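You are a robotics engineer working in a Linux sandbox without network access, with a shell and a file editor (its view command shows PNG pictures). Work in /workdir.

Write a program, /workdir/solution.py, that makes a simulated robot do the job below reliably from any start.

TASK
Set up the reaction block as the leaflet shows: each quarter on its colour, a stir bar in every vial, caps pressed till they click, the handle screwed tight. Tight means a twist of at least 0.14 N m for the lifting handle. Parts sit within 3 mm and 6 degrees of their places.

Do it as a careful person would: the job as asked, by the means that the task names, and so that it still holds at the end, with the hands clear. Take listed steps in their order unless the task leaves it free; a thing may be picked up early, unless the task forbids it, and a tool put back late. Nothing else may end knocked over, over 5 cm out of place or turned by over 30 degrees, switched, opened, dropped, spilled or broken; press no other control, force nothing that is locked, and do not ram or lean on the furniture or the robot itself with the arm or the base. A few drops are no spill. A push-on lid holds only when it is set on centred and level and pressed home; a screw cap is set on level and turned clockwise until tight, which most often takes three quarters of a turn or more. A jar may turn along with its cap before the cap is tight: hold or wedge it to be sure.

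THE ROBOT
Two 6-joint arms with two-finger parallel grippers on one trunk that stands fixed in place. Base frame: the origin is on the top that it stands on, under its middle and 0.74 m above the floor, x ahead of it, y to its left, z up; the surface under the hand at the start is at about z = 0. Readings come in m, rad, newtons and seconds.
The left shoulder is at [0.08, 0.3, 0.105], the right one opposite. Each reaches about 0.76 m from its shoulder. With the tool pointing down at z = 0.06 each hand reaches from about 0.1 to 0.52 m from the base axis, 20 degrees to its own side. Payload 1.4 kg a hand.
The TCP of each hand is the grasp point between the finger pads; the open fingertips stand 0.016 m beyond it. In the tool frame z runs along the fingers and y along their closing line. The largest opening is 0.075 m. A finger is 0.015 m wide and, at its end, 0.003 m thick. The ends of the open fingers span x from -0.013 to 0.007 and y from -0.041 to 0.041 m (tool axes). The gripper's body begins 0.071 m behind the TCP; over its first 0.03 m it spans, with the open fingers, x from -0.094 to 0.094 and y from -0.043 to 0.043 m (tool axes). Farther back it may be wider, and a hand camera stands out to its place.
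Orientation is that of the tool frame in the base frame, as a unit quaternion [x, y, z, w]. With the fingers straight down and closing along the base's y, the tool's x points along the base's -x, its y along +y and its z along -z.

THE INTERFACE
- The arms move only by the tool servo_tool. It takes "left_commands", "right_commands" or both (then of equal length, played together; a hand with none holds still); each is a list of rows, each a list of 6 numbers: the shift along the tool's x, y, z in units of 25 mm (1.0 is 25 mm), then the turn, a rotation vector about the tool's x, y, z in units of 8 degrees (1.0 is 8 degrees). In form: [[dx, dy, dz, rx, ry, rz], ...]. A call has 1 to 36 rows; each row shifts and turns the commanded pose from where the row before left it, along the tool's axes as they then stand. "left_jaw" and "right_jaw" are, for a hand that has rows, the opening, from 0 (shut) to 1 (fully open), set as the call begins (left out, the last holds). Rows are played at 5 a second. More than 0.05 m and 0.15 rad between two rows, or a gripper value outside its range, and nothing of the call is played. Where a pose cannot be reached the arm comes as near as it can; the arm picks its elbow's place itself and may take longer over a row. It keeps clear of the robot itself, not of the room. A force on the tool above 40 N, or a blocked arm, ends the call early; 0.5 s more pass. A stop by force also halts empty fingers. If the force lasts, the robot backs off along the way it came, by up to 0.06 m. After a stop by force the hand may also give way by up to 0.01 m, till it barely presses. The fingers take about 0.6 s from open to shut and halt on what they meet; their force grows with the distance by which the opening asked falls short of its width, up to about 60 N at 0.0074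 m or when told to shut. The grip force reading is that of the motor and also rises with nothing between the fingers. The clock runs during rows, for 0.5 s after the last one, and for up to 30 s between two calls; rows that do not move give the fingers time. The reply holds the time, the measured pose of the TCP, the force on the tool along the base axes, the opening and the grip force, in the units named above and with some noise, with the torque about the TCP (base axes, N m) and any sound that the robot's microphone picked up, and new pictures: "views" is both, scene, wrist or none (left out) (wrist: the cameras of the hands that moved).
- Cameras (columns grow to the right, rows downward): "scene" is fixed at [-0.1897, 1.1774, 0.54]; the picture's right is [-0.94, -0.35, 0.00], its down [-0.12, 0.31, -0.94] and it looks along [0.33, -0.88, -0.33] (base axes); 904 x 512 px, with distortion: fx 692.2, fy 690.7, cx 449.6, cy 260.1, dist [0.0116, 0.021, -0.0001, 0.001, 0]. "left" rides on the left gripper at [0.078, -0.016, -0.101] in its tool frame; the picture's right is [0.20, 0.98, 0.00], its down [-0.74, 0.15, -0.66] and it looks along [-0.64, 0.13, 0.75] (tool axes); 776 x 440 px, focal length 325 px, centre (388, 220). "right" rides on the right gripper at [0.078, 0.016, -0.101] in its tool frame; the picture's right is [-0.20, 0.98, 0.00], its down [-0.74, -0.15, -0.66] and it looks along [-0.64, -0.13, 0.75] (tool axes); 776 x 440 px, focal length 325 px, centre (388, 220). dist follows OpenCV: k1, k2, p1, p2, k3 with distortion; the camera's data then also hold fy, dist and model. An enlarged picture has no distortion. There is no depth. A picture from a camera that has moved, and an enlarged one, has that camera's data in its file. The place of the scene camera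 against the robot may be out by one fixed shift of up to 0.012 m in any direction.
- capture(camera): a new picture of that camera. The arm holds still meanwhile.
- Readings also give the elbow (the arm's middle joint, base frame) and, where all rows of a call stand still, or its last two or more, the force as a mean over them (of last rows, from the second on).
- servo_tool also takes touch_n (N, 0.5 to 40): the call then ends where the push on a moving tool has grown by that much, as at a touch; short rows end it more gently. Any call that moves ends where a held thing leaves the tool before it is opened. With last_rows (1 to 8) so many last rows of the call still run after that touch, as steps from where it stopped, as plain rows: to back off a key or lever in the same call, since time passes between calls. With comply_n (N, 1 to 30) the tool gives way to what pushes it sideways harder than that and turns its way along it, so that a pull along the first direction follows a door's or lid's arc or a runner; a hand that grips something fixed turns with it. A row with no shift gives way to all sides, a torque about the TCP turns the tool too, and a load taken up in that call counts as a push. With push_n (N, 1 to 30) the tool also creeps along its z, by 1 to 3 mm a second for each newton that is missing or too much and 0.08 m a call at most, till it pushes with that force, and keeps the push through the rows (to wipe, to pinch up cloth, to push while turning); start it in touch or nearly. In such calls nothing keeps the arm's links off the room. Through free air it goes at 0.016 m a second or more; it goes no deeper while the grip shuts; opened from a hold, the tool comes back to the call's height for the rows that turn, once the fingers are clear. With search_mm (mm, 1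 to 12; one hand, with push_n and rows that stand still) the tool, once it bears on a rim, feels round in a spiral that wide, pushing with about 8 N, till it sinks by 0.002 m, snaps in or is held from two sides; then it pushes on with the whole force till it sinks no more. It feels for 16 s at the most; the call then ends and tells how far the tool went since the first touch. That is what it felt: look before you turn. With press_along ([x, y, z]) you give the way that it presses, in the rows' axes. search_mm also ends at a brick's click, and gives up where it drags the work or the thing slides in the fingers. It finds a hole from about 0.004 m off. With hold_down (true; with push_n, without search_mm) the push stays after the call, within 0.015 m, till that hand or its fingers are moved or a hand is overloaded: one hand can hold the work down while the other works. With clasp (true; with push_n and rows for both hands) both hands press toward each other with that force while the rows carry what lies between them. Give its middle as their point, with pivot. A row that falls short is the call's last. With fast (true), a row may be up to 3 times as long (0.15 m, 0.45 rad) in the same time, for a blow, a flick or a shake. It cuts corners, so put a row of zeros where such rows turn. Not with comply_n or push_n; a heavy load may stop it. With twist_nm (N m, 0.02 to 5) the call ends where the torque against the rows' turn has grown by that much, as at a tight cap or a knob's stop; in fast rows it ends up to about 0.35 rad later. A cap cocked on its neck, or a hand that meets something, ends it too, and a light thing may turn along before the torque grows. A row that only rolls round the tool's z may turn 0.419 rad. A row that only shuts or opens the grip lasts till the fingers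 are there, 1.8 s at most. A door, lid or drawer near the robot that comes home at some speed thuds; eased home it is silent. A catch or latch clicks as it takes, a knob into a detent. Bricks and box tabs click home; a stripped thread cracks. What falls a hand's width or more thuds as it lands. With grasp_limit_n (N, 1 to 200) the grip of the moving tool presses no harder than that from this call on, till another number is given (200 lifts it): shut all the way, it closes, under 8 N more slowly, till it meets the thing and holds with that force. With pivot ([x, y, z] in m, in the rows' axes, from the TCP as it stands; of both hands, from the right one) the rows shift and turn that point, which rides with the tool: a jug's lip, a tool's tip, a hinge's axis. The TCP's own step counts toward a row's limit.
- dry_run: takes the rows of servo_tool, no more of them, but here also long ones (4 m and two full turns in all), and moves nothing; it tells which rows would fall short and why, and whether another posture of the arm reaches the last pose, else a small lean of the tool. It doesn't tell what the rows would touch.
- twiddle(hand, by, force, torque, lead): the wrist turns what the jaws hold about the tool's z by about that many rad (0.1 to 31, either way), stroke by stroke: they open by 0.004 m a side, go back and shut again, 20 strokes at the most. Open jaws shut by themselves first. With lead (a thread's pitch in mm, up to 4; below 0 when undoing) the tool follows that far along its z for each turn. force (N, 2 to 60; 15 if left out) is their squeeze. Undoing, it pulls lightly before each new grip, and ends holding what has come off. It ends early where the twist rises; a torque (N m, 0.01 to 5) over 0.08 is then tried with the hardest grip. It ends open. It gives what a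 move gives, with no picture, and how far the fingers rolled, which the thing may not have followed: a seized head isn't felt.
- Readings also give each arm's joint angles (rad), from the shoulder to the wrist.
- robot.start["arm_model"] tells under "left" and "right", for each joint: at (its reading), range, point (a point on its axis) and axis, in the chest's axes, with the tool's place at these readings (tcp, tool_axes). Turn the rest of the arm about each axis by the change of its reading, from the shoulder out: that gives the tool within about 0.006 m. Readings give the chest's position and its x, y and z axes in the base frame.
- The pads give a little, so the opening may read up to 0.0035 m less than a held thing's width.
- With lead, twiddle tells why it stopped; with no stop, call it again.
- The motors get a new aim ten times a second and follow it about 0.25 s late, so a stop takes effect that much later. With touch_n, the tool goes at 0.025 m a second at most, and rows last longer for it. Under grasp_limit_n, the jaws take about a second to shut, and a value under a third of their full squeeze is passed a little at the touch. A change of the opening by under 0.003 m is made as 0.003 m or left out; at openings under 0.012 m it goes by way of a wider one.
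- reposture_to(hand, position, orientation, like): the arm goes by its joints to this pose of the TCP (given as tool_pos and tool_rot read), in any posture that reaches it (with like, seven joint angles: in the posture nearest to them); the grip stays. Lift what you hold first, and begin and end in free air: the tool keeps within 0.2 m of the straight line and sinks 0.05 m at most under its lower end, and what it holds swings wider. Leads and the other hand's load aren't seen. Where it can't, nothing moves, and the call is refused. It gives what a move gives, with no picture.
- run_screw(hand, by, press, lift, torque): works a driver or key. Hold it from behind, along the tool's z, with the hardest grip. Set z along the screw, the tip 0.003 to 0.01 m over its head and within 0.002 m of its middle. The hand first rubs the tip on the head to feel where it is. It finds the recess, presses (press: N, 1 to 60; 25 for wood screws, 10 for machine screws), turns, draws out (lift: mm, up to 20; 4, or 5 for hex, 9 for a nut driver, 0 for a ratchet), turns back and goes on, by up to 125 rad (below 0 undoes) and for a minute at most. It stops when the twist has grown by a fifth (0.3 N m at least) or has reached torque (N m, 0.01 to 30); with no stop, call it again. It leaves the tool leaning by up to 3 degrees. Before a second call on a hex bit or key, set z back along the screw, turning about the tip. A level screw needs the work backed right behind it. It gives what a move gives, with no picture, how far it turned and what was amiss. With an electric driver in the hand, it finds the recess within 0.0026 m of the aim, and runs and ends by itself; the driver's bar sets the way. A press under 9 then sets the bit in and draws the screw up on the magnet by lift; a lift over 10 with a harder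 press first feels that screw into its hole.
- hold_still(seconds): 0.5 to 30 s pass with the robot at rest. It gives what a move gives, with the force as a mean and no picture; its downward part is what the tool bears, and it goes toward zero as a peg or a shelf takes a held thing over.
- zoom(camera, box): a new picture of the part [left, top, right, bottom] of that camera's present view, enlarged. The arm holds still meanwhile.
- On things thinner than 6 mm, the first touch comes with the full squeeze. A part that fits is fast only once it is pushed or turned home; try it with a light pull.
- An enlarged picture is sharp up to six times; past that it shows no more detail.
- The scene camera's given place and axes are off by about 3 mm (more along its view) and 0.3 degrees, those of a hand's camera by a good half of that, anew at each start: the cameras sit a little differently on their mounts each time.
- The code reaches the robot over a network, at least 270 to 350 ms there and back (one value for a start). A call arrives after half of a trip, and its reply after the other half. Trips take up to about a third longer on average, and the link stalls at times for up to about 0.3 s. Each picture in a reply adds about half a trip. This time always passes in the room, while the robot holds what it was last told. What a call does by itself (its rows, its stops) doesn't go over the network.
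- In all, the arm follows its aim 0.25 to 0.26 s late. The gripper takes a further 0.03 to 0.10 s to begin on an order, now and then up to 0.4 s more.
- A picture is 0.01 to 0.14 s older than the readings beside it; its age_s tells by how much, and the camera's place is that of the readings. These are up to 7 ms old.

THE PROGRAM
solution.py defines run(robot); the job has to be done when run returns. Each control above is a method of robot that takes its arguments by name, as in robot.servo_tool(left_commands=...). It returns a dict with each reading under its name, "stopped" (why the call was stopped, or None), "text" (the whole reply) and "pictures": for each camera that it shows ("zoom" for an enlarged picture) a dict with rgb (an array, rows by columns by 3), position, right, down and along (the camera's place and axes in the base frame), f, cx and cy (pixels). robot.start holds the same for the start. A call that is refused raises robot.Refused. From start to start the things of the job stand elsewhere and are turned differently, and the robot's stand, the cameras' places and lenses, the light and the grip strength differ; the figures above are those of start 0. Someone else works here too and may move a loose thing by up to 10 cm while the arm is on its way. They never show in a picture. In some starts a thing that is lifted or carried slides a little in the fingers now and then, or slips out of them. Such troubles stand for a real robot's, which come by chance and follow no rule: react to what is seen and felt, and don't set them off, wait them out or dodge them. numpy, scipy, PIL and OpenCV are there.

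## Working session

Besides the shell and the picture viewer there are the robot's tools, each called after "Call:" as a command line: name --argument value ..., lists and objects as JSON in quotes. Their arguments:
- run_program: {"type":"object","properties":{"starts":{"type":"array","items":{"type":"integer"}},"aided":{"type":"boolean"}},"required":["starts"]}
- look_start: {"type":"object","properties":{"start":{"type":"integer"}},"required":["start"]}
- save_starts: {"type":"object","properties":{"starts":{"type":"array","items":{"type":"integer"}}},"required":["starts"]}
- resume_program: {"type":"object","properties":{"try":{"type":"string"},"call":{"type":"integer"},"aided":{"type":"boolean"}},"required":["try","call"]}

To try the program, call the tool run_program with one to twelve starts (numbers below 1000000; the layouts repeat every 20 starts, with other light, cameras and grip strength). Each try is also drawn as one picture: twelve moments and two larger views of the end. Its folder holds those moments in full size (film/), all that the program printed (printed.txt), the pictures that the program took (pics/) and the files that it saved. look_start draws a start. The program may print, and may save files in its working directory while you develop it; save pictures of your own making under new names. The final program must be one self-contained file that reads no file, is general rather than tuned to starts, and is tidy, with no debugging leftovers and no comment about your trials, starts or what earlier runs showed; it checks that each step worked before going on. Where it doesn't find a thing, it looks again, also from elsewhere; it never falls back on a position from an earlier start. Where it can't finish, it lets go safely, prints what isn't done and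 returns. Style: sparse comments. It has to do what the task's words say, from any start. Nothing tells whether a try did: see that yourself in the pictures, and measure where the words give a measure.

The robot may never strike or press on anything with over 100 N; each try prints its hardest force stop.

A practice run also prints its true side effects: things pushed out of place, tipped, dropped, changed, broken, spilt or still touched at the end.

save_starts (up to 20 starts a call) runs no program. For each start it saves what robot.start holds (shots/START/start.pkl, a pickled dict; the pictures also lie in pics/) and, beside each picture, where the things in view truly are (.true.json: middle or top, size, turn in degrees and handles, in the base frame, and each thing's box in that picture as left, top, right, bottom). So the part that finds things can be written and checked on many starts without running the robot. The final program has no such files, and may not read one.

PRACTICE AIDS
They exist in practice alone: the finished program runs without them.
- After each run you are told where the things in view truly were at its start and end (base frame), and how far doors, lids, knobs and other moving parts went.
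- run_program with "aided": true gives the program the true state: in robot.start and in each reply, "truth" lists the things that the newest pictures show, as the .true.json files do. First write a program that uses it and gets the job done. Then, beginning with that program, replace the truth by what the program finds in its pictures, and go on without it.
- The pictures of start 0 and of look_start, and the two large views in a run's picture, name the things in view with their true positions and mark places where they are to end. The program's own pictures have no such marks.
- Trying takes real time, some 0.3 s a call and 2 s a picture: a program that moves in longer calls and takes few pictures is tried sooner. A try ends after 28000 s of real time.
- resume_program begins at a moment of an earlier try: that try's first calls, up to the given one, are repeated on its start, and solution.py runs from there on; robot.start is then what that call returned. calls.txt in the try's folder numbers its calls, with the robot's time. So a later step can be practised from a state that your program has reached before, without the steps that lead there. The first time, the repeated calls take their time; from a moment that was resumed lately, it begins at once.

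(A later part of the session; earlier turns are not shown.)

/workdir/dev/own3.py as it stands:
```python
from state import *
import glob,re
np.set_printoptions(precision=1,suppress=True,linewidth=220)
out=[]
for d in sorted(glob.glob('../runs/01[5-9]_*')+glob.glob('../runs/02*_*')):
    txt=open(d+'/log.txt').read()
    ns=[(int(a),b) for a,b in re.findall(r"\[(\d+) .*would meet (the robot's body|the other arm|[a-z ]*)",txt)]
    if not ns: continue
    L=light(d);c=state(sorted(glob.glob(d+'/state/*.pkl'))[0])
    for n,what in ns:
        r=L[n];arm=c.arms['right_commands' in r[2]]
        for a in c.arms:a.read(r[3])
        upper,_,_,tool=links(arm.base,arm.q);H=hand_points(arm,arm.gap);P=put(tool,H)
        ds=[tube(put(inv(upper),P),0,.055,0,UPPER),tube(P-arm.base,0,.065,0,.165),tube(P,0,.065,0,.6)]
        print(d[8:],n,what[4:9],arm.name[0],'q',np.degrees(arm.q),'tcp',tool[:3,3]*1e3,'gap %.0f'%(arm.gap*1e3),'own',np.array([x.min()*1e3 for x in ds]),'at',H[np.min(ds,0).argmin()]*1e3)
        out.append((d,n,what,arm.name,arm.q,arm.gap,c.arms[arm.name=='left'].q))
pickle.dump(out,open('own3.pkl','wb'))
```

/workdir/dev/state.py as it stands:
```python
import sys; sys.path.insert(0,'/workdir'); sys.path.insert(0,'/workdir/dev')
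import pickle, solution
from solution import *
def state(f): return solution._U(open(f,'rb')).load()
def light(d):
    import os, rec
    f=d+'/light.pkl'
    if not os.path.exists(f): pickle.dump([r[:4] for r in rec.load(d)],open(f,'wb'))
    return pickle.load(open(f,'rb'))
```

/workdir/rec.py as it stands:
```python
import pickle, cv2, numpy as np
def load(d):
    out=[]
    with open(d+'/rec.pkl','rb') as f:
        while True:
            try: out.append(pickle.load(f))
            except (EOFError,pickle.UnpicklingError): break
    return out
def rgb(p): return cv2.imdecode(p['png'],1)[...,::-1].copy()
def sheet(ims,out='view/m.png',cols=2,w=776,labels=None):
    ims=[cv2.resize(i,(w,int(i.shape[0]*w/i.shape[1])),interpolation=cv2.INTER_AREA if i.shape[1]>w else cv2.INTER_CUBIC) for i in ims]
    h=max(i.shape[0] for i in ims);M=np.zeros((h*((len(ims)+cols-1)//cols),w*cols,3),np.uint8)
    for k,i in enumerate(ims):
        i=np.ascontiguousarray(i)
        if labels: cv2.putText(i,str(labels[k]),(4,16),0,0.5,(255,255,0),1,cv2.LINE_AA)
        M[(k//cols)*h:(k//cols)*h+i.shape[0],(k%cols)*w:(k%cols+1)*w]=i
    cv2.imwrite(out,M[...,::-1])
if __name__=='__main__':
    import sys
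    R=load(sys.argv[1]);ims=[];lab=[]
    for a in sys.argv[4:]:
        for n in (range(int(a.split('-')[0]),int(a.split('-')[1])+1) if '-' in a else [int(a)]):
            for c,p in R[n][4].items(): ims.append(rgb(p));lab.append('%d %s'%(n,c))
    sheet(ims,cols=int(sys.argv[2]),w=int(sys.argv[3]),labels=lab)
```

```bash
cd /workdir; cat src/d_fit.py src/g_find.py
```

```text
HUES = {"red": 0, "orange": 24, "yellow": 46, "green": 134, "blue": 222, "teal": 165}


def hsv(rgb):
    flat = np.asarray(rgb, np.float32).reshape(-1, 1, 3) / 255
    return cv2.cvtColor(flat, cv2.COLOR_RGB2HSV).reshape(np.shape(rgb))


def ramp(x, zero, one):
    return np.clip((x - zero) / (one - zero), 0, 1)


def likeness(rgb, paint):
    h, s, v = np.moveaxis(hsv(rgb), -1, 0)
    if paint in HUES:
        wide = 2.0 if paint in ("green", "blue") else 1.0
        return ramp(abs((h - HUES[paint] + 180) % 360 - 180), 16 * wide, 8 * wide) * ramp(s, 0.3, 0.45) * ramp(v, 0.03, 0.08)
    if paint == "white":
        return ramp(s, 0.3, 0.18) * ramp(v, 0.2, 0.35)
    if paint == "black":
        return ramp(v, 0.4, 0.25)
    return ramp(s, 0.5, 0.3)


def contrast(inner, outer, paint):
    """How much the step between two colours looks like the border of a face with that paint."""
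    step = (inner - outer) / (40 + (inner + outer).mean(-1, keepdims=True) / 2)
    lighter = step.mean(-1)
    size = abs(lighter) + 1.5 * norm(step - lighter[..., None])
    if paint == "label":
        return np.maximum(lighter, 0) / (abs(lighter) + 0.08) * likeness(inner, "white")
    if paint == "band":
        return size / (size + 0.12) * likeness(inner, "white") * (0.6 + 0.4 * (lighter > 0))
    if paint in ("rim", "fold", "fine"):
        beyond = likeness(outer, "orange")
        return size / (size + 0.15) * likeness(inner, "orange") * (1 - 0.7 * beyond if paint == "rim" else beyond)
    return size / (size + 0.15) * (0.7 if paint == "shiny" else likeness(inner, paint))


def hidden(P, eye, blockers):
    way = unit(eye - P)
    out = np.zeros(len(P), bool)
    steps = np.r_[np.arange(0.0015, 0.07, 0.002), np.arange(0.07, 0.16, 0.004)]
    for shape, T in blockers:
        middle = put(T, shape.middle) - P
        near = np.flatnonzero(~out & (norm(np.cross(middle, way)) < shape.bound))
        if len(near):
            Q = put(inv(T), (P[near, None] + way[near, None] * steps[:, None]).reshape(-1, 3))
            out[near] = shape.hides(Q).reshape(len(near), -1).any(1)
    return out


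class Trace:
    """The edges of one part that one view can show."""

    def __init__(self, view, part, others=()):
        self.view, self.part = view, part
        T = part.pose_in(view)
        edges = part.shape.edges(put(inv(T), view.eye))
        P, along, inward = (np.concatenate([e[k] for e in edges]) for k in range(3))
        paint = np.concatenate([[e[3]] * len(e[0]) for e in edges])
        keep = view.open_at(view.pixel(put(T, P))) & ((paint != "fine") | (view.f > 2500 * norm(view.eye - T[:3, 3])))
        keep[keep] = ~hidden(put(T, P[keep]), view.eye, [(p.shape, p.pose_in(view)) for p in {part, *others}])
        self.P, self.along, self.inward, self.paint = P[keep], along[keep], inward[keep], paint[keep]

    def project(self):
        view, T = self.view, self.part.pose_in(self.view)
        self.world = put(T, self.P)
        self.uv = view.pixel(self.world)
        self.scale = view.f / np.maximum(put(view.back, self.world)[:, 2], 0.02)

    def orient(self):
        self.project()
        view, T = self.view, self.part.pose_in(self.view)
        self.tangent = unit(view.pixel(put(T, self.P + 1e-4 * self.along)) - self.uv)
        normal = self.tangent[:, ::-1] * [1, -1]
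        side = ((view.pixel(put(T, self.P + 1e-4 * self.inward)) - self.uv) * normal).sum(1)
        self.normal = normal * np.where(side < 0, -1, 1)[:, None]

    def border(self, inner, outer):
        """How much each pair of colours looks like the two sides of its edge."""
        strength = np.zeros(inner.shape[:-1])
        for paint in set(self.paint):
            i = self.paint == paint
            strength[i] = contrast(inner[i], outer[i], paint)
        return strength

    def votes(self, shifts):
        """How much of the outline fits after each of these shifts in the picture."""
        sides = [self.uv[:, None] + shifts + (self.normal * self.scale[:, None] * d)[:, None] for d in (0.001, -0.001)]
        strength = self.border(*(np.float32(self.view.pick(self.view.smooth, uv)) for uv in sides))
        return (strength * self.view.open_at(sides[0]) * self.view.open_at(sides[1])).sum(0)

    def search(self, reach):
        self.orient()
        view, width = self.view, np.maximum(reach * self.scale, 1.5)
        k = np.arange(-10, 11)
        step = np.maximum(width / 5, 0.7)
        spots = self.uv[:, None] + self.normal[:, None] * (step[:, None] * k)[..., None]
        colours = sum(view.sample(spots + self.tangent[:, None] * t) for t in (-2, 0, 2)) / 3
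        strength = self.border(colours[:, 2:], colours[:, :-2]) * view.open_at(spots[:, 2:]) * view.open_at(spots[:, :-2])
        slope = norm(colours[:, 2:] - colours[:, :-2]) + 1e-3
        peak = (slope[:, 1:-1] >= slope[:, 2:]) & (slope[:, 1:-1] >= slope[:, :-2])
        strength = strength[:, 1:-1] * peak
        best = (strength * np.exp(-0.5 * (step[:, None] * k[2:-2] / width[:, None]) ** 2)).argmax(1)
        rows = np.arange(len(best))
        a, b, c = (slope[rows, best + j] for j in range(3))
        offset = step * (k[2:-2][best] + np.clip((a - c) / np.minimum(2 * (a + c - 2 * b), -1e-6), -0.5, 0.5))
        self.found, self.strength = self.uv + self.normal * offset[:, None], strength[rows, best]

    def misfit(self):
        """Distances (m) from the edges found, and the directions in which they were measured."""
        self.project()
        view = self.view
        lean = -((self.uv - view.centre) * self.normal).sum(1) / view.f
        return ((self.found - self.uv) * self.normal).sum(1) / self.scale, np.c_[self.normal, lean] @ view.cam[:3, :3].T

    def agreement(self):
        error = self.misfit()[0]
        return ramp(self.strength, 0.08, 0.3) * (abs(error) < 0.0004 + 0.7 / self.scale)


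def best_shift(views, parts, others, span, axes=np.eye(3), steps=21):
    """The shift of the parts, up to span each way, with which their outlines as a whole fit the pictures best, and its score."""
    shifts, score = grid(*[np.linspace(-span, span, steps)] * len(axes)) @ axes, 0
    for view in views:
        traces = [t for t in (Trace(view, part, [*parts, *others]) for part in parts) if len(t.P)]
        for t in traces:
            t.orient()
            middle, step = t.world.mean(0), span / (0.6 * steps) * t.scale.mean()
            moves = np.round((view.pixel(middle + shifts) - view.pixel(middle)) / step) @ [1, 1j]
            cells, index = np.unique(moves, return_inverse=True)
            score = score + t.votes(np.c_[cells.real, cells.imag] * step)[index] / (sum(len(t.P) for t in traces) + 5)
    score = score - 0.06 * (norm(shifts) / span) ** 2
    return shifts[score.argmax()], score.max()


def agreement(traces):
    """How many points of these traces lie on an edge, as a share, and how many there are."""
    votes = np.concatenate([t.agreement() for t in traces] + [[]])
    return votes.sum() / (len(votes) + 3), len(votes)


def closeness(views):
    """A finer measure than agreement, for choosing between fits that both agree."""
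    votes = np.concatenate([t.strength * np.exp(-0.5 * (t.misfit()[0] / (0.0001 + 0.5 / t.scale)) ** 2) for v in views for t in v.traces] + [[]])
    return votes.sum() / (len(votes) + 30)


def lever(direction, P, origin):
    return np.c_[direction, np.cross(P - origin, direction)]


def adjust(views, parts, others=(), reach=0.004, loose=(0.0007, 0.15 * DEG)):
    """Moves parts and cameras, each as far as its doubt allows, till model edges lie on picture edges."""
    things = [*parts, *views]
    slot = {t: slice(6 * k, 6 * k + 6) for k, t in enumerate(things)}
    prior = np.zeros((6 * len(things),) * 2)
    for t in things:
        prior[slot[t], slot[t]] = np.linalg.inv(t.doubt) if t in parts else np.diag(np.repeat(loose, 3) ** -2.0)
    x = np.concatenate([t.strayed() for t in things])
    traces = []
    for k, width in enumerate(np.geomspace(reach, 0.0003, 7)):
        if k in (0, 2, 4):
            traces = [t for t in (Trace(v, p, [*parts, *others]) for v in views for p in parts) if len(t.P)]
        for t in traces:
            t.search(width)
        for shrink in (1.0, 0.6, 0.4):
            H, g = prior.copy(), -prior @ x
            for t in traces:
                error, direction = t.misfit()
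                noise = np.hypot(0.0002, 0.6 / t.scale)
                weight = t.strength / (noise ** 2 + (width / 4) ** 2) / (1 + (error / (shrink * width + noise)) ** 2) ** 2
                J = np.zeros((len(error), len(x)))
                J[:, slot[t.part]] = lever(direction, t.world, t.part.pose_in(t.view)[:3, 3])
                if t.part.holder is not t.view.arm:
                    J[:, slot[t.view]] = -lever(direction, t.world, t.view.eye)
                H += J.T @ (J * weight[:, None])
                g += J.T @ (weight * error)
            d = np.linalg.solve(H, g)
            x += d
            for t in things:
                t.nudge(d[slot[t]])
    spread = np.linalg.inv(H)
    for p in parts:
        p.match, p.points = agreement(t for t in traces if t.part is p)
    for v in views:
        v.spread, v.traces = spread[slot[v], slot[v]], [t for t in traces if t.view is v]
def outlines(view, paint):
    mask = np.uint8((likeness(view.smooth, paint) > 0.5) & view.free)
    return [c[:, 0].astype(float) for c in cv2.findContours(mask, cv2.RETR_EXTERNAL, cv2.CHAIN_APPROX_NONE)[0] if len(c) >= 16]


def find_dots(view):
    """The holder's pose from three or four of its colour dots, with their places in its frame and in the picture."""
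    options = []
    for paint, angle in QUADRANT.items():
        options.append([None])
        for outline in outlines(view, paint):
            P = np.float32(view.at_height(outline, FLOOR)[:, :2])
            centre, r = cv2.minEnclosingCircle(P)
            if 0.009 < r < 0.02 and cv2.contourArea(P) > 0.45 * np.pi * r * r:
                options[-1].append((0.036 * np.exp(1j * (angle + np.pi / 4)), complex(*centre)))
    best = (0.009, None)
    for dots in itertools.product(*options):
        if sum(d is not None for d in dots) >= 3:
            own, seen = np.array([d for d in dots if d]).T
            spin, centre = np.polyfit(own, seen, 1)
            error = abs(own * spin + centre - seen).max() + 0.003 * (4 - len(own))
            if error < best[0] and 0.72 < abs(spin) < 1.35:
                own, seen = (np.c_[z.real, z.imag, [FLOOR] * len(z)] for z in (own, seen))
                best = error, (pose([centre.real, centre.imag, 0], about(2, np.angle(spin))), own, view.pixel(seen))
    return best[1]


def measure_camera(view, stirrer):
    """Places the view's camera against the holder, however far it was off. Tells whether that worked."""
    found = find_dots(view)
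    if found is None:
        return False
    P, start = put(stirrer.T, found[1]), view.cam

    def misfit(x):
        view.place(nudged(start, x))
        return np.r_[(view.pixel(P) - found[2]).ravel() / (0.004 * view.f), x / np.repeat([0.02, 0.07], 3)]

    view.place(nudged(start, least_squares(misfit, np.zeros(6), x_scale=0.01).x))
    for reach in (0.004, 0.0015):
        adjust([view], [stirrer], reach=reach, loose=(0.02, 0.1))
    return stirrer.match > 0.55 and stirrer.points > 80


def tones(rgb):
    """Lightness, warmth and greenness, on scales on which a change of light is a mere shift."""
    logs = np.log(np.asarray(rgb, np.float32) + 6)
    return logs @ np.array([[0.3, 1, -0.5], [0.5, 0, 1], [0.2, -1, -0.5]], np.float32)


def paint_map(view, paint):
    if paint in HUES:
        return likeness(view.smooth, paint)
    light, warmth, green = np.moveaxis(tones(view.smooth), -1, 0)
    tint = abs(warmth) + abs(green)
    usual = np.median(light[view.free])
    if paint == "black":
        return ramp(light - usual, -0.45, -0.85) * ramp(tint, 0.45, 0.3)
    pale = light - 1.2 * tint
    k = int(view.f * (0.06 if paint == "label" else 0.17)) | 1
    return ramp(cv2.morphologyEx(pale, cv2.MORPH_TOPHAT, np.ones((k, k), np.uint8)), 0.1, 0.4) * ramp(tint, 0.3, 0.18)


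def hulls(part):
    if isinstance(part.shape, Stirrer):
        bodies = [grid((-0.125, 0.081), (-0.08, 0.08), (0, 0.045)), barrel(0.07, [EZ * 0.05, EZ * RIM])]
    elif isinstance(part.shape, Ring):
        P = np.stack([spots(r, z, 16) for r in (Ring.inner, Ring.outer + 0.001) for z in (0, Ring.height)], 1)
        bodies = np.concatenate([P, np.roll(P, 1, 0)], 1)
    else:
        bodies = [skin(part.shape)]
    return [put(part.T, P) for P in bodies]


def floor_map(view, parts):
    """The pixels that neither the hand nor one of these parts takes up."""
    return view.free & ~view.cover(P for part in parts for P in hulls(part))


def sight(view, known, paint):
    """Where a paint may be looked for, where it is seen, and what speaks against a part's border."""
    floor, like = floor_map(view, known), paint_map(view, paint)
    if paint == "orange":
        floor |= (like > 0.5) & floor_map(view, [p for p in known if p.shape.paint == paint])
    return view, floor, like, like + 3 * ramp(hsv(view.smooth)[..., 1], 0.45, 0.6) if paint == "label" else like


def shown(view, P):
    uv = view.pixel(P)
    return np.flatnonzero((norm(P - view.eye) < 0.5) & view.inside(uv, -0.06 * view.f))


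def paint_scores(shape, poses, sights, quick=False):
    inner, outer = shape.stencil()
    inner, sums = inner[::max(1, len(inner) // 4)] if quick else inner, np.zeros((4, len(poses)))
    for view, floor, like, against in sights:
        i = shown(view, put(poses, shape.middle[None])[:, 0])
        weight = (0.25 / norm(poses[i, :3, 3] - view.eye)) ** 2
        uv = view.pixel(put(poses[i], inner))
        ok = view.inside(uv) & view.pick(floor, uv)
        sums[:2, i] += weight * [(view.pick(like, uv) * ok).mean(1), ok.mean(1)]
        if not quick:
            uv, low = (view.pixel(put(poses[i], outer - EZ * z)) for z in (0, shape.drop))
            ok = view.inside(uv) & view.inside(low) & view.pick(floor, uv) & view.pick(floor, low)
            sums[2:, i] += weight * [(np.minimum(view.pick(against, uv), view.pick(against, low)) * ok).mean(1), ok.mean(1)]
    return (sums[0] / (sums[1] + 0.15) - (0 if quick else (sums[2] + 0.1) / (sums[3] + 0.2)))


def glass_map(view, floor):
    """Glass is a little greener than any blend of table, board and paper. Strong colours tell nothing."""
    light, warmth, green = np.moveaxis(tones(cv2.GaussianBlur(np.float32(view.smooth), (0, 0), view.f / 270)), -1, 0)
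    green = green - 0.14 * warmth + 0.014 * light
    plain = floor & (abs(warmth) < 0.5) & (light > 3.7)
    green -= np.median(green[plain]) if plain.any() else 0
    plain &= (green > -0.035) & (green < 0.075)
    coarse = np.uint8(np.where(plain, green, 0)[::4, ::4] * 1000 + 100.5)
    usual = cv2.resize(cv2.medianBlur(coarse, int(view.f / 12) | 1), light.shape[::-1]) / np.float32(1000) - 0.1
    known = cv2.erode(np.uint8(plain), np.ones((5, 5)))
    return np.stack([ramp(green - usual, 0.003, 0.018) * known, known, light], -1)


VIAL_BODY = np.vstack([heading(np.array([-0.6, 0, 0.6])) * 0.012 + EZ * z for z in (0.008, 0.016, 0.024, 0.032, 0.056)])
VIAL_BESIDE = np.vstack([grid([0], (-0.018, 0.018), (0.006, 0.018, 0.03, 0.044, 0.056)), grid([-0.015], (-0.006, 0.006), [0.068]),
                         grid([0.015], (-0.006, 0.006), [-0.006])])
VIAL_BAND = np.vstack([heading(np.array([-0.6, 0, 0.6])) * 0.0138 + EZ * z for z in (0.043, 0.032, 0.054)])


def vial_scores(shape, poses, sights, quick=False):
    sums = np.zeros((6, len(poses)))
    for view, glass in sights:
        i = shown(view, put(poses, shape.middle[None])[:, 0])
        way, axis = unit(view.eye - poses[i, :3, 3]), poses[i, :3, 2]
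        side = unit(np.cross(axis, way))
        facing = pose(poses[i, :3, 3], np.stack([np.cross(side, axis), side, axis], -1))
        steep = (way * axis).sum(1)
        flipped = facing @ pose(R=about(2, np.pi * (steep < 0)))
        weight = (0.25 / norm(poses[i, :3, 3] - view.eye)) ** 2 * ramp(abs(steep), 1, 0.8)

        def read(frames, P):
            uv = view.pixel(put(frames, P))
            return view.pick(glass, uv) * view.inside(uv)[..., None]

        sums[:2, i] += weight * read(facing, VIAL_BODY[[4, 10]] if quick else VIAL_BODY)[..., :2].mean(1).T
        if not quick:
            sums[2:4, i] += weight * read(flipped, VIAL_BESIDE)[..., :2].mean(1).T
            band = read(facing, VIAL_BAND).reshape(-1, 3, 3, 3)
            step = band[:, :1, :, 2] - band[:, 1:, :, 2]
            weight = weight * band[..., 1].mean((1, 2)) ** 2 
            sums[4:, i] += weight * [np.clip(step.min(1) * 5, -0.5, 1).mean(1), np.ones(len(i))]
    return sums[0] / (sums[1] + 0.4) - sums[2] / (sums[3] + 0.1) + 0.4 * sums[4] / (sums[5] + 0.3)


def find_leaflet(views, stirrer):
    """The longest straight border between the table and something paler behind the stirrer."""
    P = grid(np.arange(0.08, 0.4, 0.003) + stirrer.T[0, 3], np.arange(-0.62, 0.62, 0.006), [0])
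    sums = np.zeros((2, len(P)), np.float32)
    for view in views:
        floor = floor_map(view, [stirrer])
        near, far = view.pixel(P - EX * 0.007), view.pixel(P + [0.004, 0, 0.006])
        ok = view.open_at(near) & view.open_at(far) & view.pick(floor, near) & (norm(P - view.eye) < 0.5)
        step = tones(view.pick(view.smooth, far[ok])) - tones(view.pick(view.smooth, near[ok]))
        sums[:, ok] += [ramp(step[:, 1], -0.04, -0.12) * ramp(step[:, 0], -0.15, 0), np.ones(len(step))]
    rows = len(np.unique(P[:, 0]))
    border, best = (sums[0] / (sums[1] + 0.3)).reshape(rows, -1), (0.25, None)
    for slope in np.arange(-0.2, 0.21, 0.015):
        kernel = np.zeros((41, 71), np.float32)
        kernel[np.round(20 - 2 * slope * np.arange(-35, 36)).astype(int), np.arange(71)] = 1 / 71
        score = cv2.filter2D(border, -1, kernel, borderType=cv2.BORDER_CONSTANT).ravel()
        if score.max() > best[0]:
            best = score.max(), Part(Leaflet(), pose(P[score.argmax()], about(2, slope)))
    return best[1]


def level_map(views, known):
    """For each cell of the floor grid: how far round it table or board is bare, and its height."""
    sums = np.zeros((3, len(FLOOR_GRID)))
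    for view in views:
        i = shown(view, FLOOR_GRID)
        uv = view.pixel(FLOOR_GRID[i] + 0.003 * EZ)
        light, warmth, green = np.moveaxis(tones(view.smooth), -1, 0)
        usual = cv2.medianBlur(np.uint8(light * 40), int(view.f / 12) | 1) / 40
        rough = (abs(light - usual) > 0.22) | (abs(warmth) > 0.55) | (abs(green) > 0.12) | (light < 3.4)
        weight = (view.inside(uv) & view.pick(floor_map(view, known), uv)) * (0.25 / norm(FLOOR_GRID[i] - view.eye)) ** 4
        sums[:, i] += weight * [view.pick(warmth, uv), view.pick(rough, uv), np.ones(len(i))]
    sheet = lambda a: a.reshape(len(np.unique(FLOOR_GRID[:, 0])), -1)
    away = lambda cells: cv2.distanceTransform(np.pad(np.uint8(~sheet(cells)), 1), cv2.DIST_L2, 5)[1:-1, 1:-1].ravel() * 0.004
    seen, (warmth, rough) = sums[2] > 0.02, sums[:2] / (sums[2] + 1e-9)
    barred = (seen & (rough > 0.4)) | (away(seen) > 0.035)
    warm = warmth > np.percentile(warmth[seen & ~barred], [12, 80]).mean()
    warm = away(seen & warm) < away(seen & ~warm)
    return np.maximum(away(barred | ~warm), away(barred | warm)), 0.006 * ~warm


def peaks(poses, scores, shape, least, most, apart=0):
    ends = put(poses, shape.middle + np.outer((-1, 1), EX) * (0.02 if isinstance(shape, Quarter) else 0))
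    out = []
    while len(out) < most and len(scores) and scores.max() > least:
        k = scores.argmax()
        out.append((scores[k], poses[k]))
        scores = np.where(norm(ends - ends[k]).max(1) < (apart or np.clip(shape.bound, 0.016, 0.022 if shape.opaque else 0.03)), -9, scores)
    return out


def guesses(shape, views, known, places):
    """Likely poses of such a part, with its middle over one of the places."""
    turned = lambda poses, turns: (poses[:, None] @ turns).reshape(-1, 4, 4)
    if isinstance(shape, Vial):
        sights = [(v, glass_map(v, floor_map(v, known))) for v in views]
        low = places[vial_scores(shape, pose(places - 0.006 * EZ - 0.01 * EX), sights, True) > 0.2]
        sets = pose(places), turned(pose(low), spins(12) @ pose([-0.02, 0, 0.012], about(1, np.pi / 2)))
        sets = [poses[vial_scores(shape, poses, sights, True) > 0.15] for poses in sets]
        return [peak for poses in sets for peak in peaks(poses, vial_scores(shape, poses, sights), shape, 0.22, 7)]
    sights = [sight(v, known, shape.paint) for v in views]
    poses = pose(places[paint_scores(shape, pose(places), sights, True) > 0.2])
    if not shape.symmetric:
        poses = turned(poses, spins(20, 180) if isinstance(shape, Bar) else spins(6))
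    return peaks(poses, paint_scores(shape, poses, sights), shape, 0.2, 2 * shape.count + (3 if isinstance(shape, Quarter) else 1))


def refine(part, views, known, reach=0.004):
    """Fits the part to the nearest views that show it, and leaves these as they were."""
    middle = put(part.T, part.shape.middle)
    views = sorted((v for v in views if v.open_at(v.pixel(middle))), key=lambda v: norm(v.eye - middle) / v.f)[:4]
    cameras = [v.cam for v in views]
    adjust(views, [part], [p for p in known if norm(p.T[:3, 3] - middle) < 0.25], reach, (0.001, 0.2 * DEG))
    for view, cam in zip(views, cameras):
        view.place(cam)


def overlap(a, b):
    return a.shape.distance(put(inv(a.T) @ b.T, skin(b.shape))).min() < -0.003 or norm(a.middle - b.middle) < 0.012


def genuine(part, views):
    """An empty saddle has the outline of a stir bar, but is no paler than what is round it."""
    def paleness(view, P):
        uv = view.pixel(put(part.T, P))
        light, warmth, green = tones(view.sample(uv[view.open_at(uv)])).T
        return light - 1.2 * (abs(warmth) + abs(green))

    if not isinstance(part.shape, Bar):
        return True
    top, around = grid((-0.0015, 0, 0.0015), np.linspace(-0.005, 0.005, 5), [0.002]), spots(0.016, -0.004, 24)
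    samples = ((paleness(view, top), paleness(view, around)) for view in views)
    return any(min(len(a), len(b)) > 6 and np.percentile(a, 70) > np.median(b) + 0.24 for a, b in samples)


def detect(shape, views, known, places):
    """Parts of that shape that the views show, the surest first."""
    found, kept = [], []
    for score, T in guesses(shape, views, known, places):
        part = Part(shape, T)
        refine(part, views, known)
        part.score = score + part.match
        found.append(part)
    for part in sorted(found, key=lambda p: -p.score):
        if part.match > 0.42 and part.score > shape.least and genuine(part, views) and not any(overlap(other, part) for other in kept + known):
            kept.append(part)
    return kept


def patches(shape, views, known, centre):
    """Points near the centre, at any height, round which all views show the part's paint."""
    span, size = np.arange(-0.16, 0.161, 0.005), 0.006 if isinstance(shape, Ring) else 0.4 * shape.outer
    P = centre * [1, 1, 0] + grid(span, span, np.arange(0.005, 0.14, 0.007))
    sums = np.zeros((2, len(P)))
    for view in views:
        like = paint_map(view, shape.paint) * floor_map(view, [p for p in known if p.shape.paint == shape.paint or shape.paint not in HUES])
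        like = cv2.GaussianBlur(np.float32(like), (0, 0), size * view.f / 0.27)
        for offset in spots(0.071, 0, 12) if isinstance(shape, Ring) else [0]:
            uv = view.pixel(P + offset)
            sums += view.open_at(uv) * [np.sqrt(view.pick(like, uv)), np.ones(len(P))]
    return [T[:3, 3] for _, T in peaks(pose(P), sums[0] / (sums[1] + 0.3 * sums[1].max()), shape, 0.2, 3, 0.025)]


def fallen(shape, views, known, centre):
    """The part that the views show best near the centre, however it lies and whatever it lies on."""
    turns = [S @ pose(R=about(1, tilt * DEG) @ about(2, spin * DEG)) for tilt, spin in [(0, 0), *shape.lies]
             for S in spins(360 if shape.symmetric and tilt % 180 == 0 else 30 if isinstance(shape, Ring) else 12)]
    tries, best = [], (0, None)
    for point, T in itertools.product(patches(shape, views, known, centre), turns):
        T = pose(point) @ T @ pose((shape.drop / 2 - shape.height) * EZ)
        shift, score = best_shift(views, [Part(shape, T)], (), 0.012, steps=9)
        tries.append((score, shifted(T, shift)))
    upright = [t for t in tries if t[1][2, 2] > 0.99]
    for _, T in [t for some, n in ((tries, 8), (upright, 2)) for t in sorted(some, key=lambda t: -t[0])[:n]]:
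        part = Part(shape, T)
        for reach in (0.006, 0.003):
            part.doubt = moved_doubt(doubts(0.006, 12 * DEG), np.eye(3), part.T[:3, 3] - part.middle)
            refine(part, views, known, reach)
        if part.match > 0.5 and not any(overlap(other, part) for other in known):
            best = max(best, ((part.match - 0.4) * part.points, part), key=lambda b: b[0])
    return best[1]


def holder_guess(view, centre, paints):
    """The pose near the centre at which the holder's dots, or the quarters on them, fit their colours best."""
    span = np.arange(-0.12, 0.121, 0.004)
    poses = (centre @ pose(grid(span, span, [0]))[:, None] @ pose(R=about(2, np.arange(-40, 41, 4) * DEG))).reshape(-1, 4, 4)
    score = np.zeros(len(poses))
    for colour in QUADRANT:
        inner, outer = spots(0.009, 0, 8), spots(0.017, 0, 8)
        if colour in paints:
            inner, outer = Quarter(colour).stencil()[0], spots(0.011, Quarter.height - 0.002, 6)
        like = likeness(view.smooth, colour) * (hsv(view.smooth)[..., 2] > 0.25)
        for P, weight in ((inner[::1 + len(inner) // 12], 1), (outer, -0.5)):
            uv = view.pixel(put(poses @ quadrant(colour), P))
            score += weight * (view.pick(like, uv) * view.open_at(uv)).mean(1)
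    return poses[score.argmax()]
```

```bash
cd /workdir/dev; python3 own3.py 2>&1 | cut -c1-200; cd ..; grep -h "STOPPED" runs/01[78]*/log.txt | grep -v "torque grew" | sed 's/^\[[^]]*\] //' | cut -c1-130 | sed 's/[0-9.]\+/N/g' | sort | uniq -c | sort -rn | head -20
```

```text
015_start10 318 robot r q [ 61.5 -43.9 154.9  51.6 -33.9  63.6] tcp [ 178.7 -207.2   34.2] gap 41 own [28.8 11.  99.2] at [  9. -43. -90.]
015_start11 471 robot r q [ 39.9 -51.4 156.9  31.3 -25.6  29.2] tcp [ 245.3 -213.6   66. ] gap 29 own [ 55.3  23.1 145.2] at [  94.   -0. -118.]
015_start11 472 robot r q [ 39.9 -51.3 156.9  31.3 -25.6  29.2] tcp [ 245.3 -213.7   65.7] gap 29 own [ 55.3  23.  145.2] at [  94.   -0. -118.]
015_start11 473 robot r q [ 39.9 -51.3 156.9  31.3 -25.6  29.2] tcp [ 245.3 -213.7   65.7] gap 29 own [ 55.3  23.  145.2] at [  94.   -0. -118.]
015_start11 474 robot r q [ 39.9 -51.3 156.9  31.3 -25.6  29.2] tcp [ 245.3 -213.7   65.7] gap 29 own [ 55.3  23.  145.2] at [  94.   -0. -118.]
015_start11 475 robot r q [ 39.9 -51.3 156.9  31.3 -25.6  29.2] tcp [ 245.3 -213.7   65.7] gap 29 own [ 55.3  23.  145.2] at [  94.   -0. -118.]
015_start2 406 robot r q [ 26.4 -51.6 157.4  32.1 -17.1  18.1] tcp [ 248.9 -246.1   56.4] gap 28 own [ 48.5  -2.  175.6] at [  94.   -0. -118.]
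015_start2 407 robot r q [ 26.4 -51.6 157.4  32.1 -17.1  18.1] tcp [ 248.9 -246.1   56.4] gap 28 own [ 48.5  -2.  175.6] at [  94.   -0. -118.]
015_start2 408 robot r q [ 26.4 -51.6 157.4  32.1 -17.1  18.1] tcp [ 248.9 -246.1   56.4] gap 28 own [ 48.5  -2.  175.6] at [  94.   -0. -118.]
015_start2 409 robot r q [ 26.4 -51.6 157.4  32.1 -17.1  18.1] tcp [ 248.9 -246.1   56.4] gap 28 own [ 48.5  -2.  175.6] at [  94.   -0. -118.]
015_start2 410 robot r q [ 26.4 -51.6 157.4  32.1 -17.1  18.1] tcp [ 248.9 -246.1   56.4] gap 28 own [ 48.5  -2.  175.6] at [  94.   -0. -118.]
015_start2 557 robot r q [ -8.7 -30.8 141.5  41.3   0.6  -0.7] tcp [ 266.8 -330.4   68.5] gap 46 own [  5.6   5.7 246.4] at [  94.   16. -118.]
015_start5 486 robot r q [ 14.3 -44.4 149.6  36.2  -6.6  12.3] tcp [ 259.8 -259.1   72.8] gap 28 own [ 28.   -0.2 192. ] at [  94.   -0. -118.]
015_start5 487 robot r q [ 14.3 -44.4 149.6  36.2  -6.6  12.3] tcp [ 259.8 -259.1   72.8] gap 28 own [ 28.   -0.2 192. ] at [  94.   -0. -118.]
015_start7 566 robot r q [-14.9 -34.7 146.1  42.7  16.  -31.9] tcp [ 250.7 -326.5   56.2] gap 46 own [ 16.8   0.9 286.2] at [  94.   31. -118.]
015_start7 567 robot r q [-14.9 -34.7 146.1  42.7  16.  -31.9] tcp [ 250.7 -326.5   56.2] gap 46 own [ 16.8   0.9 286.2] at [  94.   31. -118.]
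015_start7 568 robot r q [-14.9 -34.7 146.1  42.7  16.  -31.9] tcp [ 250.7 -326.5   56.2] gap 46 own [ 16.8   0.9 286.2] at [  94.   31. -118.]
015_start7 569 robot r q [-14.9 -34.7 146.1  42.7  16.  -31.9] tcp [ 250.7 -326.5   56.2] gap 46 own [ 16.8   0.9 286.2] at [  94.   31. -118.]
015_start7 570 robot r q [-14.9 -34.8 146.1  42.7  16.  -31.9] tcp [ 250.8 -326.5   56.4] gap 46 own [ 16.8   0.9 286.2] at [  94.   31. -118.]
015_start9 119 robot l q [-18.  -23.5 135.7  54.6  -3.9  11.3] tcp [227.8 242.7  66.3] gap 25 own [ -5.4  -6.3 221.4] at [  94.  -31. -102.]
015_start9 120 robot l q [-18.  -23.3 135.7  54.5  -3.9  11.3] tcp [228.1 242.6  65.8] gap 25 own [ -5.1  -6.4 221.6] at [  94.  -16. -118.]
015_start9 121 robot l q [-18.  -23.3 135.7  54.5  -3.9  11.3] tcp [228.1 242.6  65.8] gap 25 own [ -5.1  -6.4 221.6] at [  94.  -16. -118.]
015_start9 122 robot l q [-18.  -23.3 135.7  54.5  -3.9  11.3] tcp [228.1 242.6  65.8] gap 25 own [ -5.1  -6.4 221.6] at [  94.  -16. -118.]
015_start9 123 robot l q [-18.  -23.3 135.7  54.5  -3.9  11.3] tcp [228.1 242.6  65.8] gap 25 own [ -5.1  -6.4 221.6] at [  94.  -16. -118.]
015_start9 446 robot r q [ 29.1 -49.9 156.9  31.  -20.9  21.3] tcp [ 253.6 -243.1   59. ] gap 28 own [ 54.7   7.5 170. ] at [  94.   -0. -118.]
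016_start32 581 robot r q [  2.7 -32.3 143.1  39.5  -0.7   1.8] tcp [ 269.9 -290.8   66.8] gap 28 own [ 11.9   5.1 227.2] at [  94.   -0. -118.]
016_start32 583 robot r q [  2.7 -32.3 143.2  39.5  -0.7   1.8] tcp [ 269.7 -290.8   66.4] gap 28 own [ 12.    4.9 227.1] at [  94.   -0. -118.]
016_start32 584 robot r q [  2.7 -32.3 143.2  39.5  -0.7   1.8] tcp [ 269.7 -290.8   66.4] gap 28 own [ 12.    4.9 227.1] at [  94.   -0. -118.]
016_start32 585 robot r q [  2.6 -32.3 143.2  39.5  -0.7   1.8] tcp [ 269.7 -291.2   66.4] gap 28 own [ 12.    4.9 227.3] at [  94.   -0. -118.]
016_start32 586 robot r q [  2.6 -32.3 143.2  39.5  -0.7   1.8] tcp [ 269.7 -291.2   66.4] gap 28 own [ 12.    4.9 227.3] at [  94.   -0. -118.]
016_start32 587 robot r q [  2.6 -32.3 143.2  39.5  -0.7   1.8] tcp [ 269.7 -291.2   66.4] gap 28 own [ 12.    4.9 227.3] at [  94.   -0. -118.]
016_start32 589 robot r q [  2.6 -32.3 143.2  39.5  -0.7   1.8] tcp [ 269.7 -291.2   66.4] gap 28 own [ 12.    4.9 227.3] at [  94.   -0. -118.]
016_start32 590 robot r q [  2.6 -32.3 143.2  39.5  -0.7   1.8] tcp [ 269.7 -291.2   66.4] gap 28 own [ 12.    4.9 227.3] at [  94.   -0. -118.]
018_start44 486 robot r q [ 10.2 -41.6 149.6  36.5  -5.   12.6] tcp [ 258.7 -269.3   63.1] gap 28 own [ 26.7  -0.5 195.1] at [  94.   -0. -118.]
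018_start44 488 robot r q [ 10.1 -41.3 150.5  35.3  -5.   12. ] tcp [ 259.3 -270.    58.7] gap 28 own [ 30.   -0.9 196.6] at [  94.   -0. -118.]
018_start44 489 robot r q [ 10.1 -41.3 150.5  35.3  -5.   12. ] tcp [ 259.3 -270.    58.7] gap 28 own [ 30.   -0.9 196.6] at [  94.   -0. -118.]
018_start46 453 robot r q [  4.1 -38.6 145.7  36.5   3.1   2.6] tcp [ 272.8 -273.7   77.6] gap 28 own [ 19.5   4.  219.6] at [  94.   -0. -118.]
018_start46 455 robot r q [  3.9 -38.6 146.2  35.7   3.5   1.9] tcp [ 273.8 -273.9   75.9] gap 28 own [ 21.7   4.6 221.3] at [  94.   -0. -118.]
018_start50 338 robot r q [ 61.5 -43.4 156.   49.9 -33.4  63.7] tcp [ 178.2 -205.3   28.5] gap 41 own [29.8 11.9 97.7] at [  9. -43. -90.]
018_start50 346 robot r q [ 64.5 -43.9 155.1  53.1 -34.7  65.9] tcp [ 172.8 -206.5   32.9] gap 41 own [27.5  7.4 99.4] at [  9. -43. -90.]
018_start50 353 robot r q [ 64.2 -44.5 155.   53.8 -34.5  66.1] tcp [ 172.2 -208.    34. ] gap 41 own [26.4  6.  99.9] at [  9. -43. -90.]
018_start50 362 robot r q [  71.9  -24.9  149.8   62.2  -16.2 -101. ] tcp [ 182.4 -208.6   32.6] gap 41 own [20.2  0.3 95.5] at [-94.   47.4 -57. ]
018_start50 424 robot l q [-84.9  43.   65.3  56.3  40.3 -75.1] tcp [ 179.2 -192.5   55.2] gap 42 own [168.  372.1  96.7] at [ -22.8   21.2 -190. ]
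018_start50 425 robot l q [-84.9  43.   65.3  56.1  40.3 -75.1] tcp [ 179.3 -193.4   55.4] gap 42 own [168.2 372.3  96.9] at [ -22.8   21.2 -190. ]
018_start50 426 robot l q [-84.9  43.   65.3  56.1  40.3 -75.1] tcp [ 179.3 -193.4   55.4] gap 42 own [168.2 372.3  96.9] at [ -22.8   21.2 -190. ]
018_start50 427 robot l q [-84.9  43.   65.3  56.1  40.3 -75.1] tcp [ 179.3 -193.4   55.4] gap 42 own [168.2 372.3  96.9] at [ -22.8   21.2 -190. ]
018_start50 428 robot l q [-84.9  43.   65.5  55.7  40.3 -75.1] tcp [ 179.4 -194.2   54.8] gap 42 own [168.8 372.5  97.1] at [ -22.8   21.2 -190. ]
018_start50 430 other l q [-86.   42.9  64.7  56.6  40.1 -76.6] tcp [ 169.4 -197.5   58.7] gap 42 own [166.4 372.4  93.9] at [ -44.   30. -190.]
018_start50 431 other l q [-86.1  42.9  64.5  56.6  40.1 -76.6] tcp [ 168.4 -198.4   59.6] gap 42 own [166.  372.7  93.7] at [ -44.   30. -190.]
018_start50 437 robot l q [-84.9  43.   66.   53.1  39.7 -74.6] tcp [ 178.6 -201.9   53.8] gap 42 own [171.4 374.3  99.2] at [ -22.8   21.2 -190. ]
018_start50 442 robot l q [-85.4  43.   65.   54.9  40.3 -75.6] tcp [ 175.3 -200.9   58.4] gap 42 own [168.1 373.9  97.2] at [ -22.8   21.2 -190. ]
018_start50 443 robot l q [-85.2  43.   65.6  54.6  40.3 -75.4] tcp [ 177.2 -198.7   55.3] gap 42 own [169.6 373.4  97.3] at [ -22.8   21.2 -190. ]
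018_start50 444 robot l q [-85.2  43.   65.6  54.6  40.3 -75.4] tcp [ 177.2 -198.7   55.3] gap 42 own [169.6 373.4  97.3] at [ -22.8   21.2 -190. ]
018_start50 445 robot l q [-85.2  43.   65.6  54.6  40.3 -75.4] tcp [ 177.2 -198.7   55.3] gap 42 own [169.6 373.4  97.3] at [ -22.8   21.2 -190. ]
018_start50 446 robot l q [-85.2  43.   65.6  54.6  40.3 -75.4] tcp [ 177.2 -198.7   55.3] gap 42 own [169.6 373.4  97.3] at [ -22.8   21.2 -190. ]
     20 STOPPED out of reach: row N (row N: the arm would meet the robot's body; short by N m and N rad)
      5 STOPPED stopped in row N (left hand): the held thing left the tool; the commanded pose is now the measured one
      2 STOPPED out of reach: row N (row N: the arm would meet the other arm; short by N m and N rad)
```

```bash
cd /workdir; grep -E "TROUBLE|LOST|STOPPED|Hopeless:|PLAN Vial" runs/018_start50/log.txt | grep -v "torque grew" | cut -c1-190; cat dev/state.py dev/rv.py dev/rp.py
```

```text
[164 336 cpu32] STOPPED stopped in row 5 (left hand): the held thing left the tool; the commanded pose is now the measured one
[164 336 cpu32] LOST Quarter [287.601 433.21   57.244]
[274 675 cpu52] PLAN Vial label 2.3478 left [479.824 -23.397  33.093] tilt 30.0  [371.088 194.043  75.128]
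[296 725 cpu59] PLAN Vial label 2.8941 right [ 407.487 -280.001   29.201] tilt 52.5  [318.422 192.84   75.703]
[329 786 cpu73] PLAN Vial label 4.0899 right [ 197.87  -215.448   15.371] tilt 52.5  [372.329 140.901  75.162]
[338 812 cpu73] STOPPED out of reach: row 4 (row 4: the arm would meet the robot's body; short by 0.003 m and 0.0 rad)
[340 815 cpu73] TROUBLE the grip failed
[340 815 cpu82] PLAN Vial label 4.7818 right [ 199.501 -214.243   11.67 ] tilt 52.5  [372.329 140.901  75.162]
[346 831 cpu82] STOPPED out of reach: row 2 (row 2: the arm would meet the robot's body; short by 0.004 m and 0.0 rad)
[348 834 cpu82] TROUBLE the grip failed
[348 834 cpu91] PLAN Vial label 5.9555 right [ 199.294 -214.191   11.326] tilt 52.5  [372.329 140.901  75.162]
[353 850 cpu91] STOPPED out of reach: row 1 (row 1: the arm would meet the robot's body; short by 0.004 m and 0.0 rad)
[355 852 cpu91] TROUBLE the grip failed
[355 852 cpu99] PLAN Vial label 6.7893 right [ 199.053 -214.983   10.477] tilt 75.0  [372.329 140.901  75.162]
[362 878 cpu101] STOPPED out of reach: row 3 (row 3: the arm would meet the robot's body; short by 0.004 m and 0.0 rad)
[364 881 cpu101] TROUBLE the grip failed
[364 881 cpu110] PLAN Vial label 7.0701 right [ 197.334 -214.664   12.645] tilt 52.5  [372.329 140.901  75.162]
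[377 918 cpu111] TROUBLE the grip failed
[377 918 cpu121] PLAN Vial label 7.0922 right [ 540.211 -124.736   13.58 ] tilt 120.0 relay [189.814  26.186  13.813]
[395 961 cpu129] PLAN Vial label 3.6863 left [168.     48.     13.813] tilt 45.0  [372.329 140.901  75.162]
[419 1016 cpu141] PLAN Vial label 5.0382 left [ 198.028 -215.209   14.62 ] tilt 52.5  [320.141 139.159  75.733]
[424 1035 cpu142] STOPPED out of reach: row 2 (row 2: the arm would meet the robot's body; short by 0.003 m and 0.0 rad)
[425 1036 cpu142] STOPPED out of reach: row 1 (row 1: the arm would meet the robot's body; short by 0.011 m and 0.035 rad)
[426 1038 cpu142] STOPPED out of reach: row 1 (row 1: the arm would meet the robot's body; short by 0.01 m and 0.035 rad)
[427 1039 cpu142] STOPPED out of reach: row 1 (row 1: the arm would meet the robot's body; short by 0.004 m and 0.017 rad)
[428 1040 cpu142] STOPPED out of reach: row 1 (row 1: the arm would meet the robot's body; short by 0.014 m and 0.017 rad)
[430 1042 cpu142] STOPPED out of reach: row 2 (row 2: the arm would meet the other arm; short by 0.004 m and 0.0 rad)
[430 1042 cpu142] TROUBLE the grip failed
[430 1042 cpu150] PLAN Vial label 6.032 left [ 202.476 -215.831   14.791] tilt 52.5  [320.141 139.159  75.733]
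[431 1051 cpu150] STOPPED out of reach: row 1 (row 1: the arm would meet the other arm; short by 0.017 m and 0.035 rad)
[437 1058 cpu150] STOPPED out of reach: row 1 (row 1: the arm would meet the robot's body; short by 0.005 m and 0.017 rad)
[439 1060 cpu150] TROUBLE the grip failed
[439 1060 cpu159] PLAN Vial label 7.0232 left [ 202.829 -216.137   14.275] tilt 52.5  [320.141 139.159  75.733]
[442 1073 cpu159] STOPPED out of reach: row 1 (row 1: the arm would meet the robot's body; short by 0.009 m and 0.017 rad)
[443 1074 cpu159] STOPPED out of reach: row 1 (row 1: the arm would meet the robot's body; short by 0.014 m and 0.017 rad)
[444 1075 cpu159] STOPPED out of reach: row 1 (row 1: the arm would meet the robot's body; short by 0.012 m and 0.017 rad)
[445 1076 cpu159] STOPPED out of reach: row 1 (row 1: the arm would meet the robot's body; short by 0.005 m and 0.0 rad)
[446 1078 cpu159] STOPPED out of reach: row 1 (row 1: the arm would meet the robot's body; short by 0.014 m and 0.017 rad)
[448 1080 cpu159] TROUBLE the grip failed
[448 1080 cpu170] PLAN Vial label 7.1764 right [ 203.52  -215.697   14.892] tilt 82.5 relay [168.     78.85   13.813]
[463 1123 cpu171] PLAN Vial label 2.4333 right [168.     48.     13.813] tilt 52.5  [320.141 139.159  75.733]
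import sys; sys.path.insert(0,'/workdir'); sys.path.insert(0,'/workdir/dev')
import pickle, solution
from solution import *
def state(f): return solution._U(open(f,'rb')).load()
def light(d):
    import os, rec
    f=d+'/light.pkl'
    if not os.path.exists(f): pickle.dump([r[:4] for r in rec.load(d)],open(f,'wb'))
    return pickle.load(open(f,'rb'))
from state import *
import rec,glob,functools
solution.log=solution.shot=solution.dump=lambda *a:None
@functools.lru_cache(3)
def R(d): return rec.load(d)
def at(d,n,later=False):
    """job state from the checkpoint before (or after) call n, with the view of call n"""
    fs=sorted(glob.glob(d+'/state/*.pkl'));ks=[int(f[-8:-4]) for f in fs]
    k=min(k for k in ks if k>=n) if later else max(k for k in ks if k<n)
    c=state(fs[ks.index(k)])
    for r in R(d)[max(0,n-25):n+1]:
        if 'left_tool_pos' in r[3]:
            for a in c.arms: a.read(r[3])
    r=R(d)[n];arm=c.arms[r[2]['camera']=='right'];p=dict(next(iter(r[4].values())));p['rgb']=rec.rgb(p)
    return c,arm,View(p,arm),r[3].get('truth')
def draw(v,items,scale=1,im=None):
    im=cv2.resize(v.smooth,None,fx=scale,fy=scale,interpolation=cv2.INTER_CUBIC) if im is None else im
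    for P,col in items:
        for uv in (v.pixel(P)+.5)*scale-.5: cv2.circle(im,tuple(np.round(np.clip(uv,-999,9999)*16).astype(int)),16,col,-1,cv2.LINE_AA,4)
    return im
import sys,os,importlib.util,pickle
sys.path.insert(0,'/workdir');import rec
def replay(run,s,hook):
    d=f'/workdir/runs/{run}_start{s}'
    spec=importlib.util.spec_from_file_location('solution',d+'/solution.py');S=importlib.util.module_from_spec(spec);sys.modules['solution']=S;spec.loader.exec_module(S)
    f=open(d+'/rec.pkl','rb')
    def nxt():
        n,name,k,r,pics=pickle.load(f);r=dict(r);r['pictures']={c:dict(p,rgb=rec.rgb(p)) for c,p in pics.items()};return n,name,k,r
    class Fake(S.Recorder):
        def __init__(s):
            s.n=0;s.clock=0;s.start=nxt()[3];s.Refused=KeyError;S.REC=s
        def __getattr__(s,name):
            def g(**k):
                s.n,nm,kk,r=nxt()
                assert nm==name,(s.n,nm,name)
                if r.get('truth') and r['pictures']: s.true=r['truth']
                return r
            return g
    S.log=S.shot=S.checkpoint=lambda *a:None
    robot=Fake();c=S.Job(robot);hook(S,c,robot,d)
    try: c.work();print(s,'ok',robot.n,flush=True)
    except Exception as e: print(s,'diverged',robot.n,repr(e)[:100],flush=True)
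```

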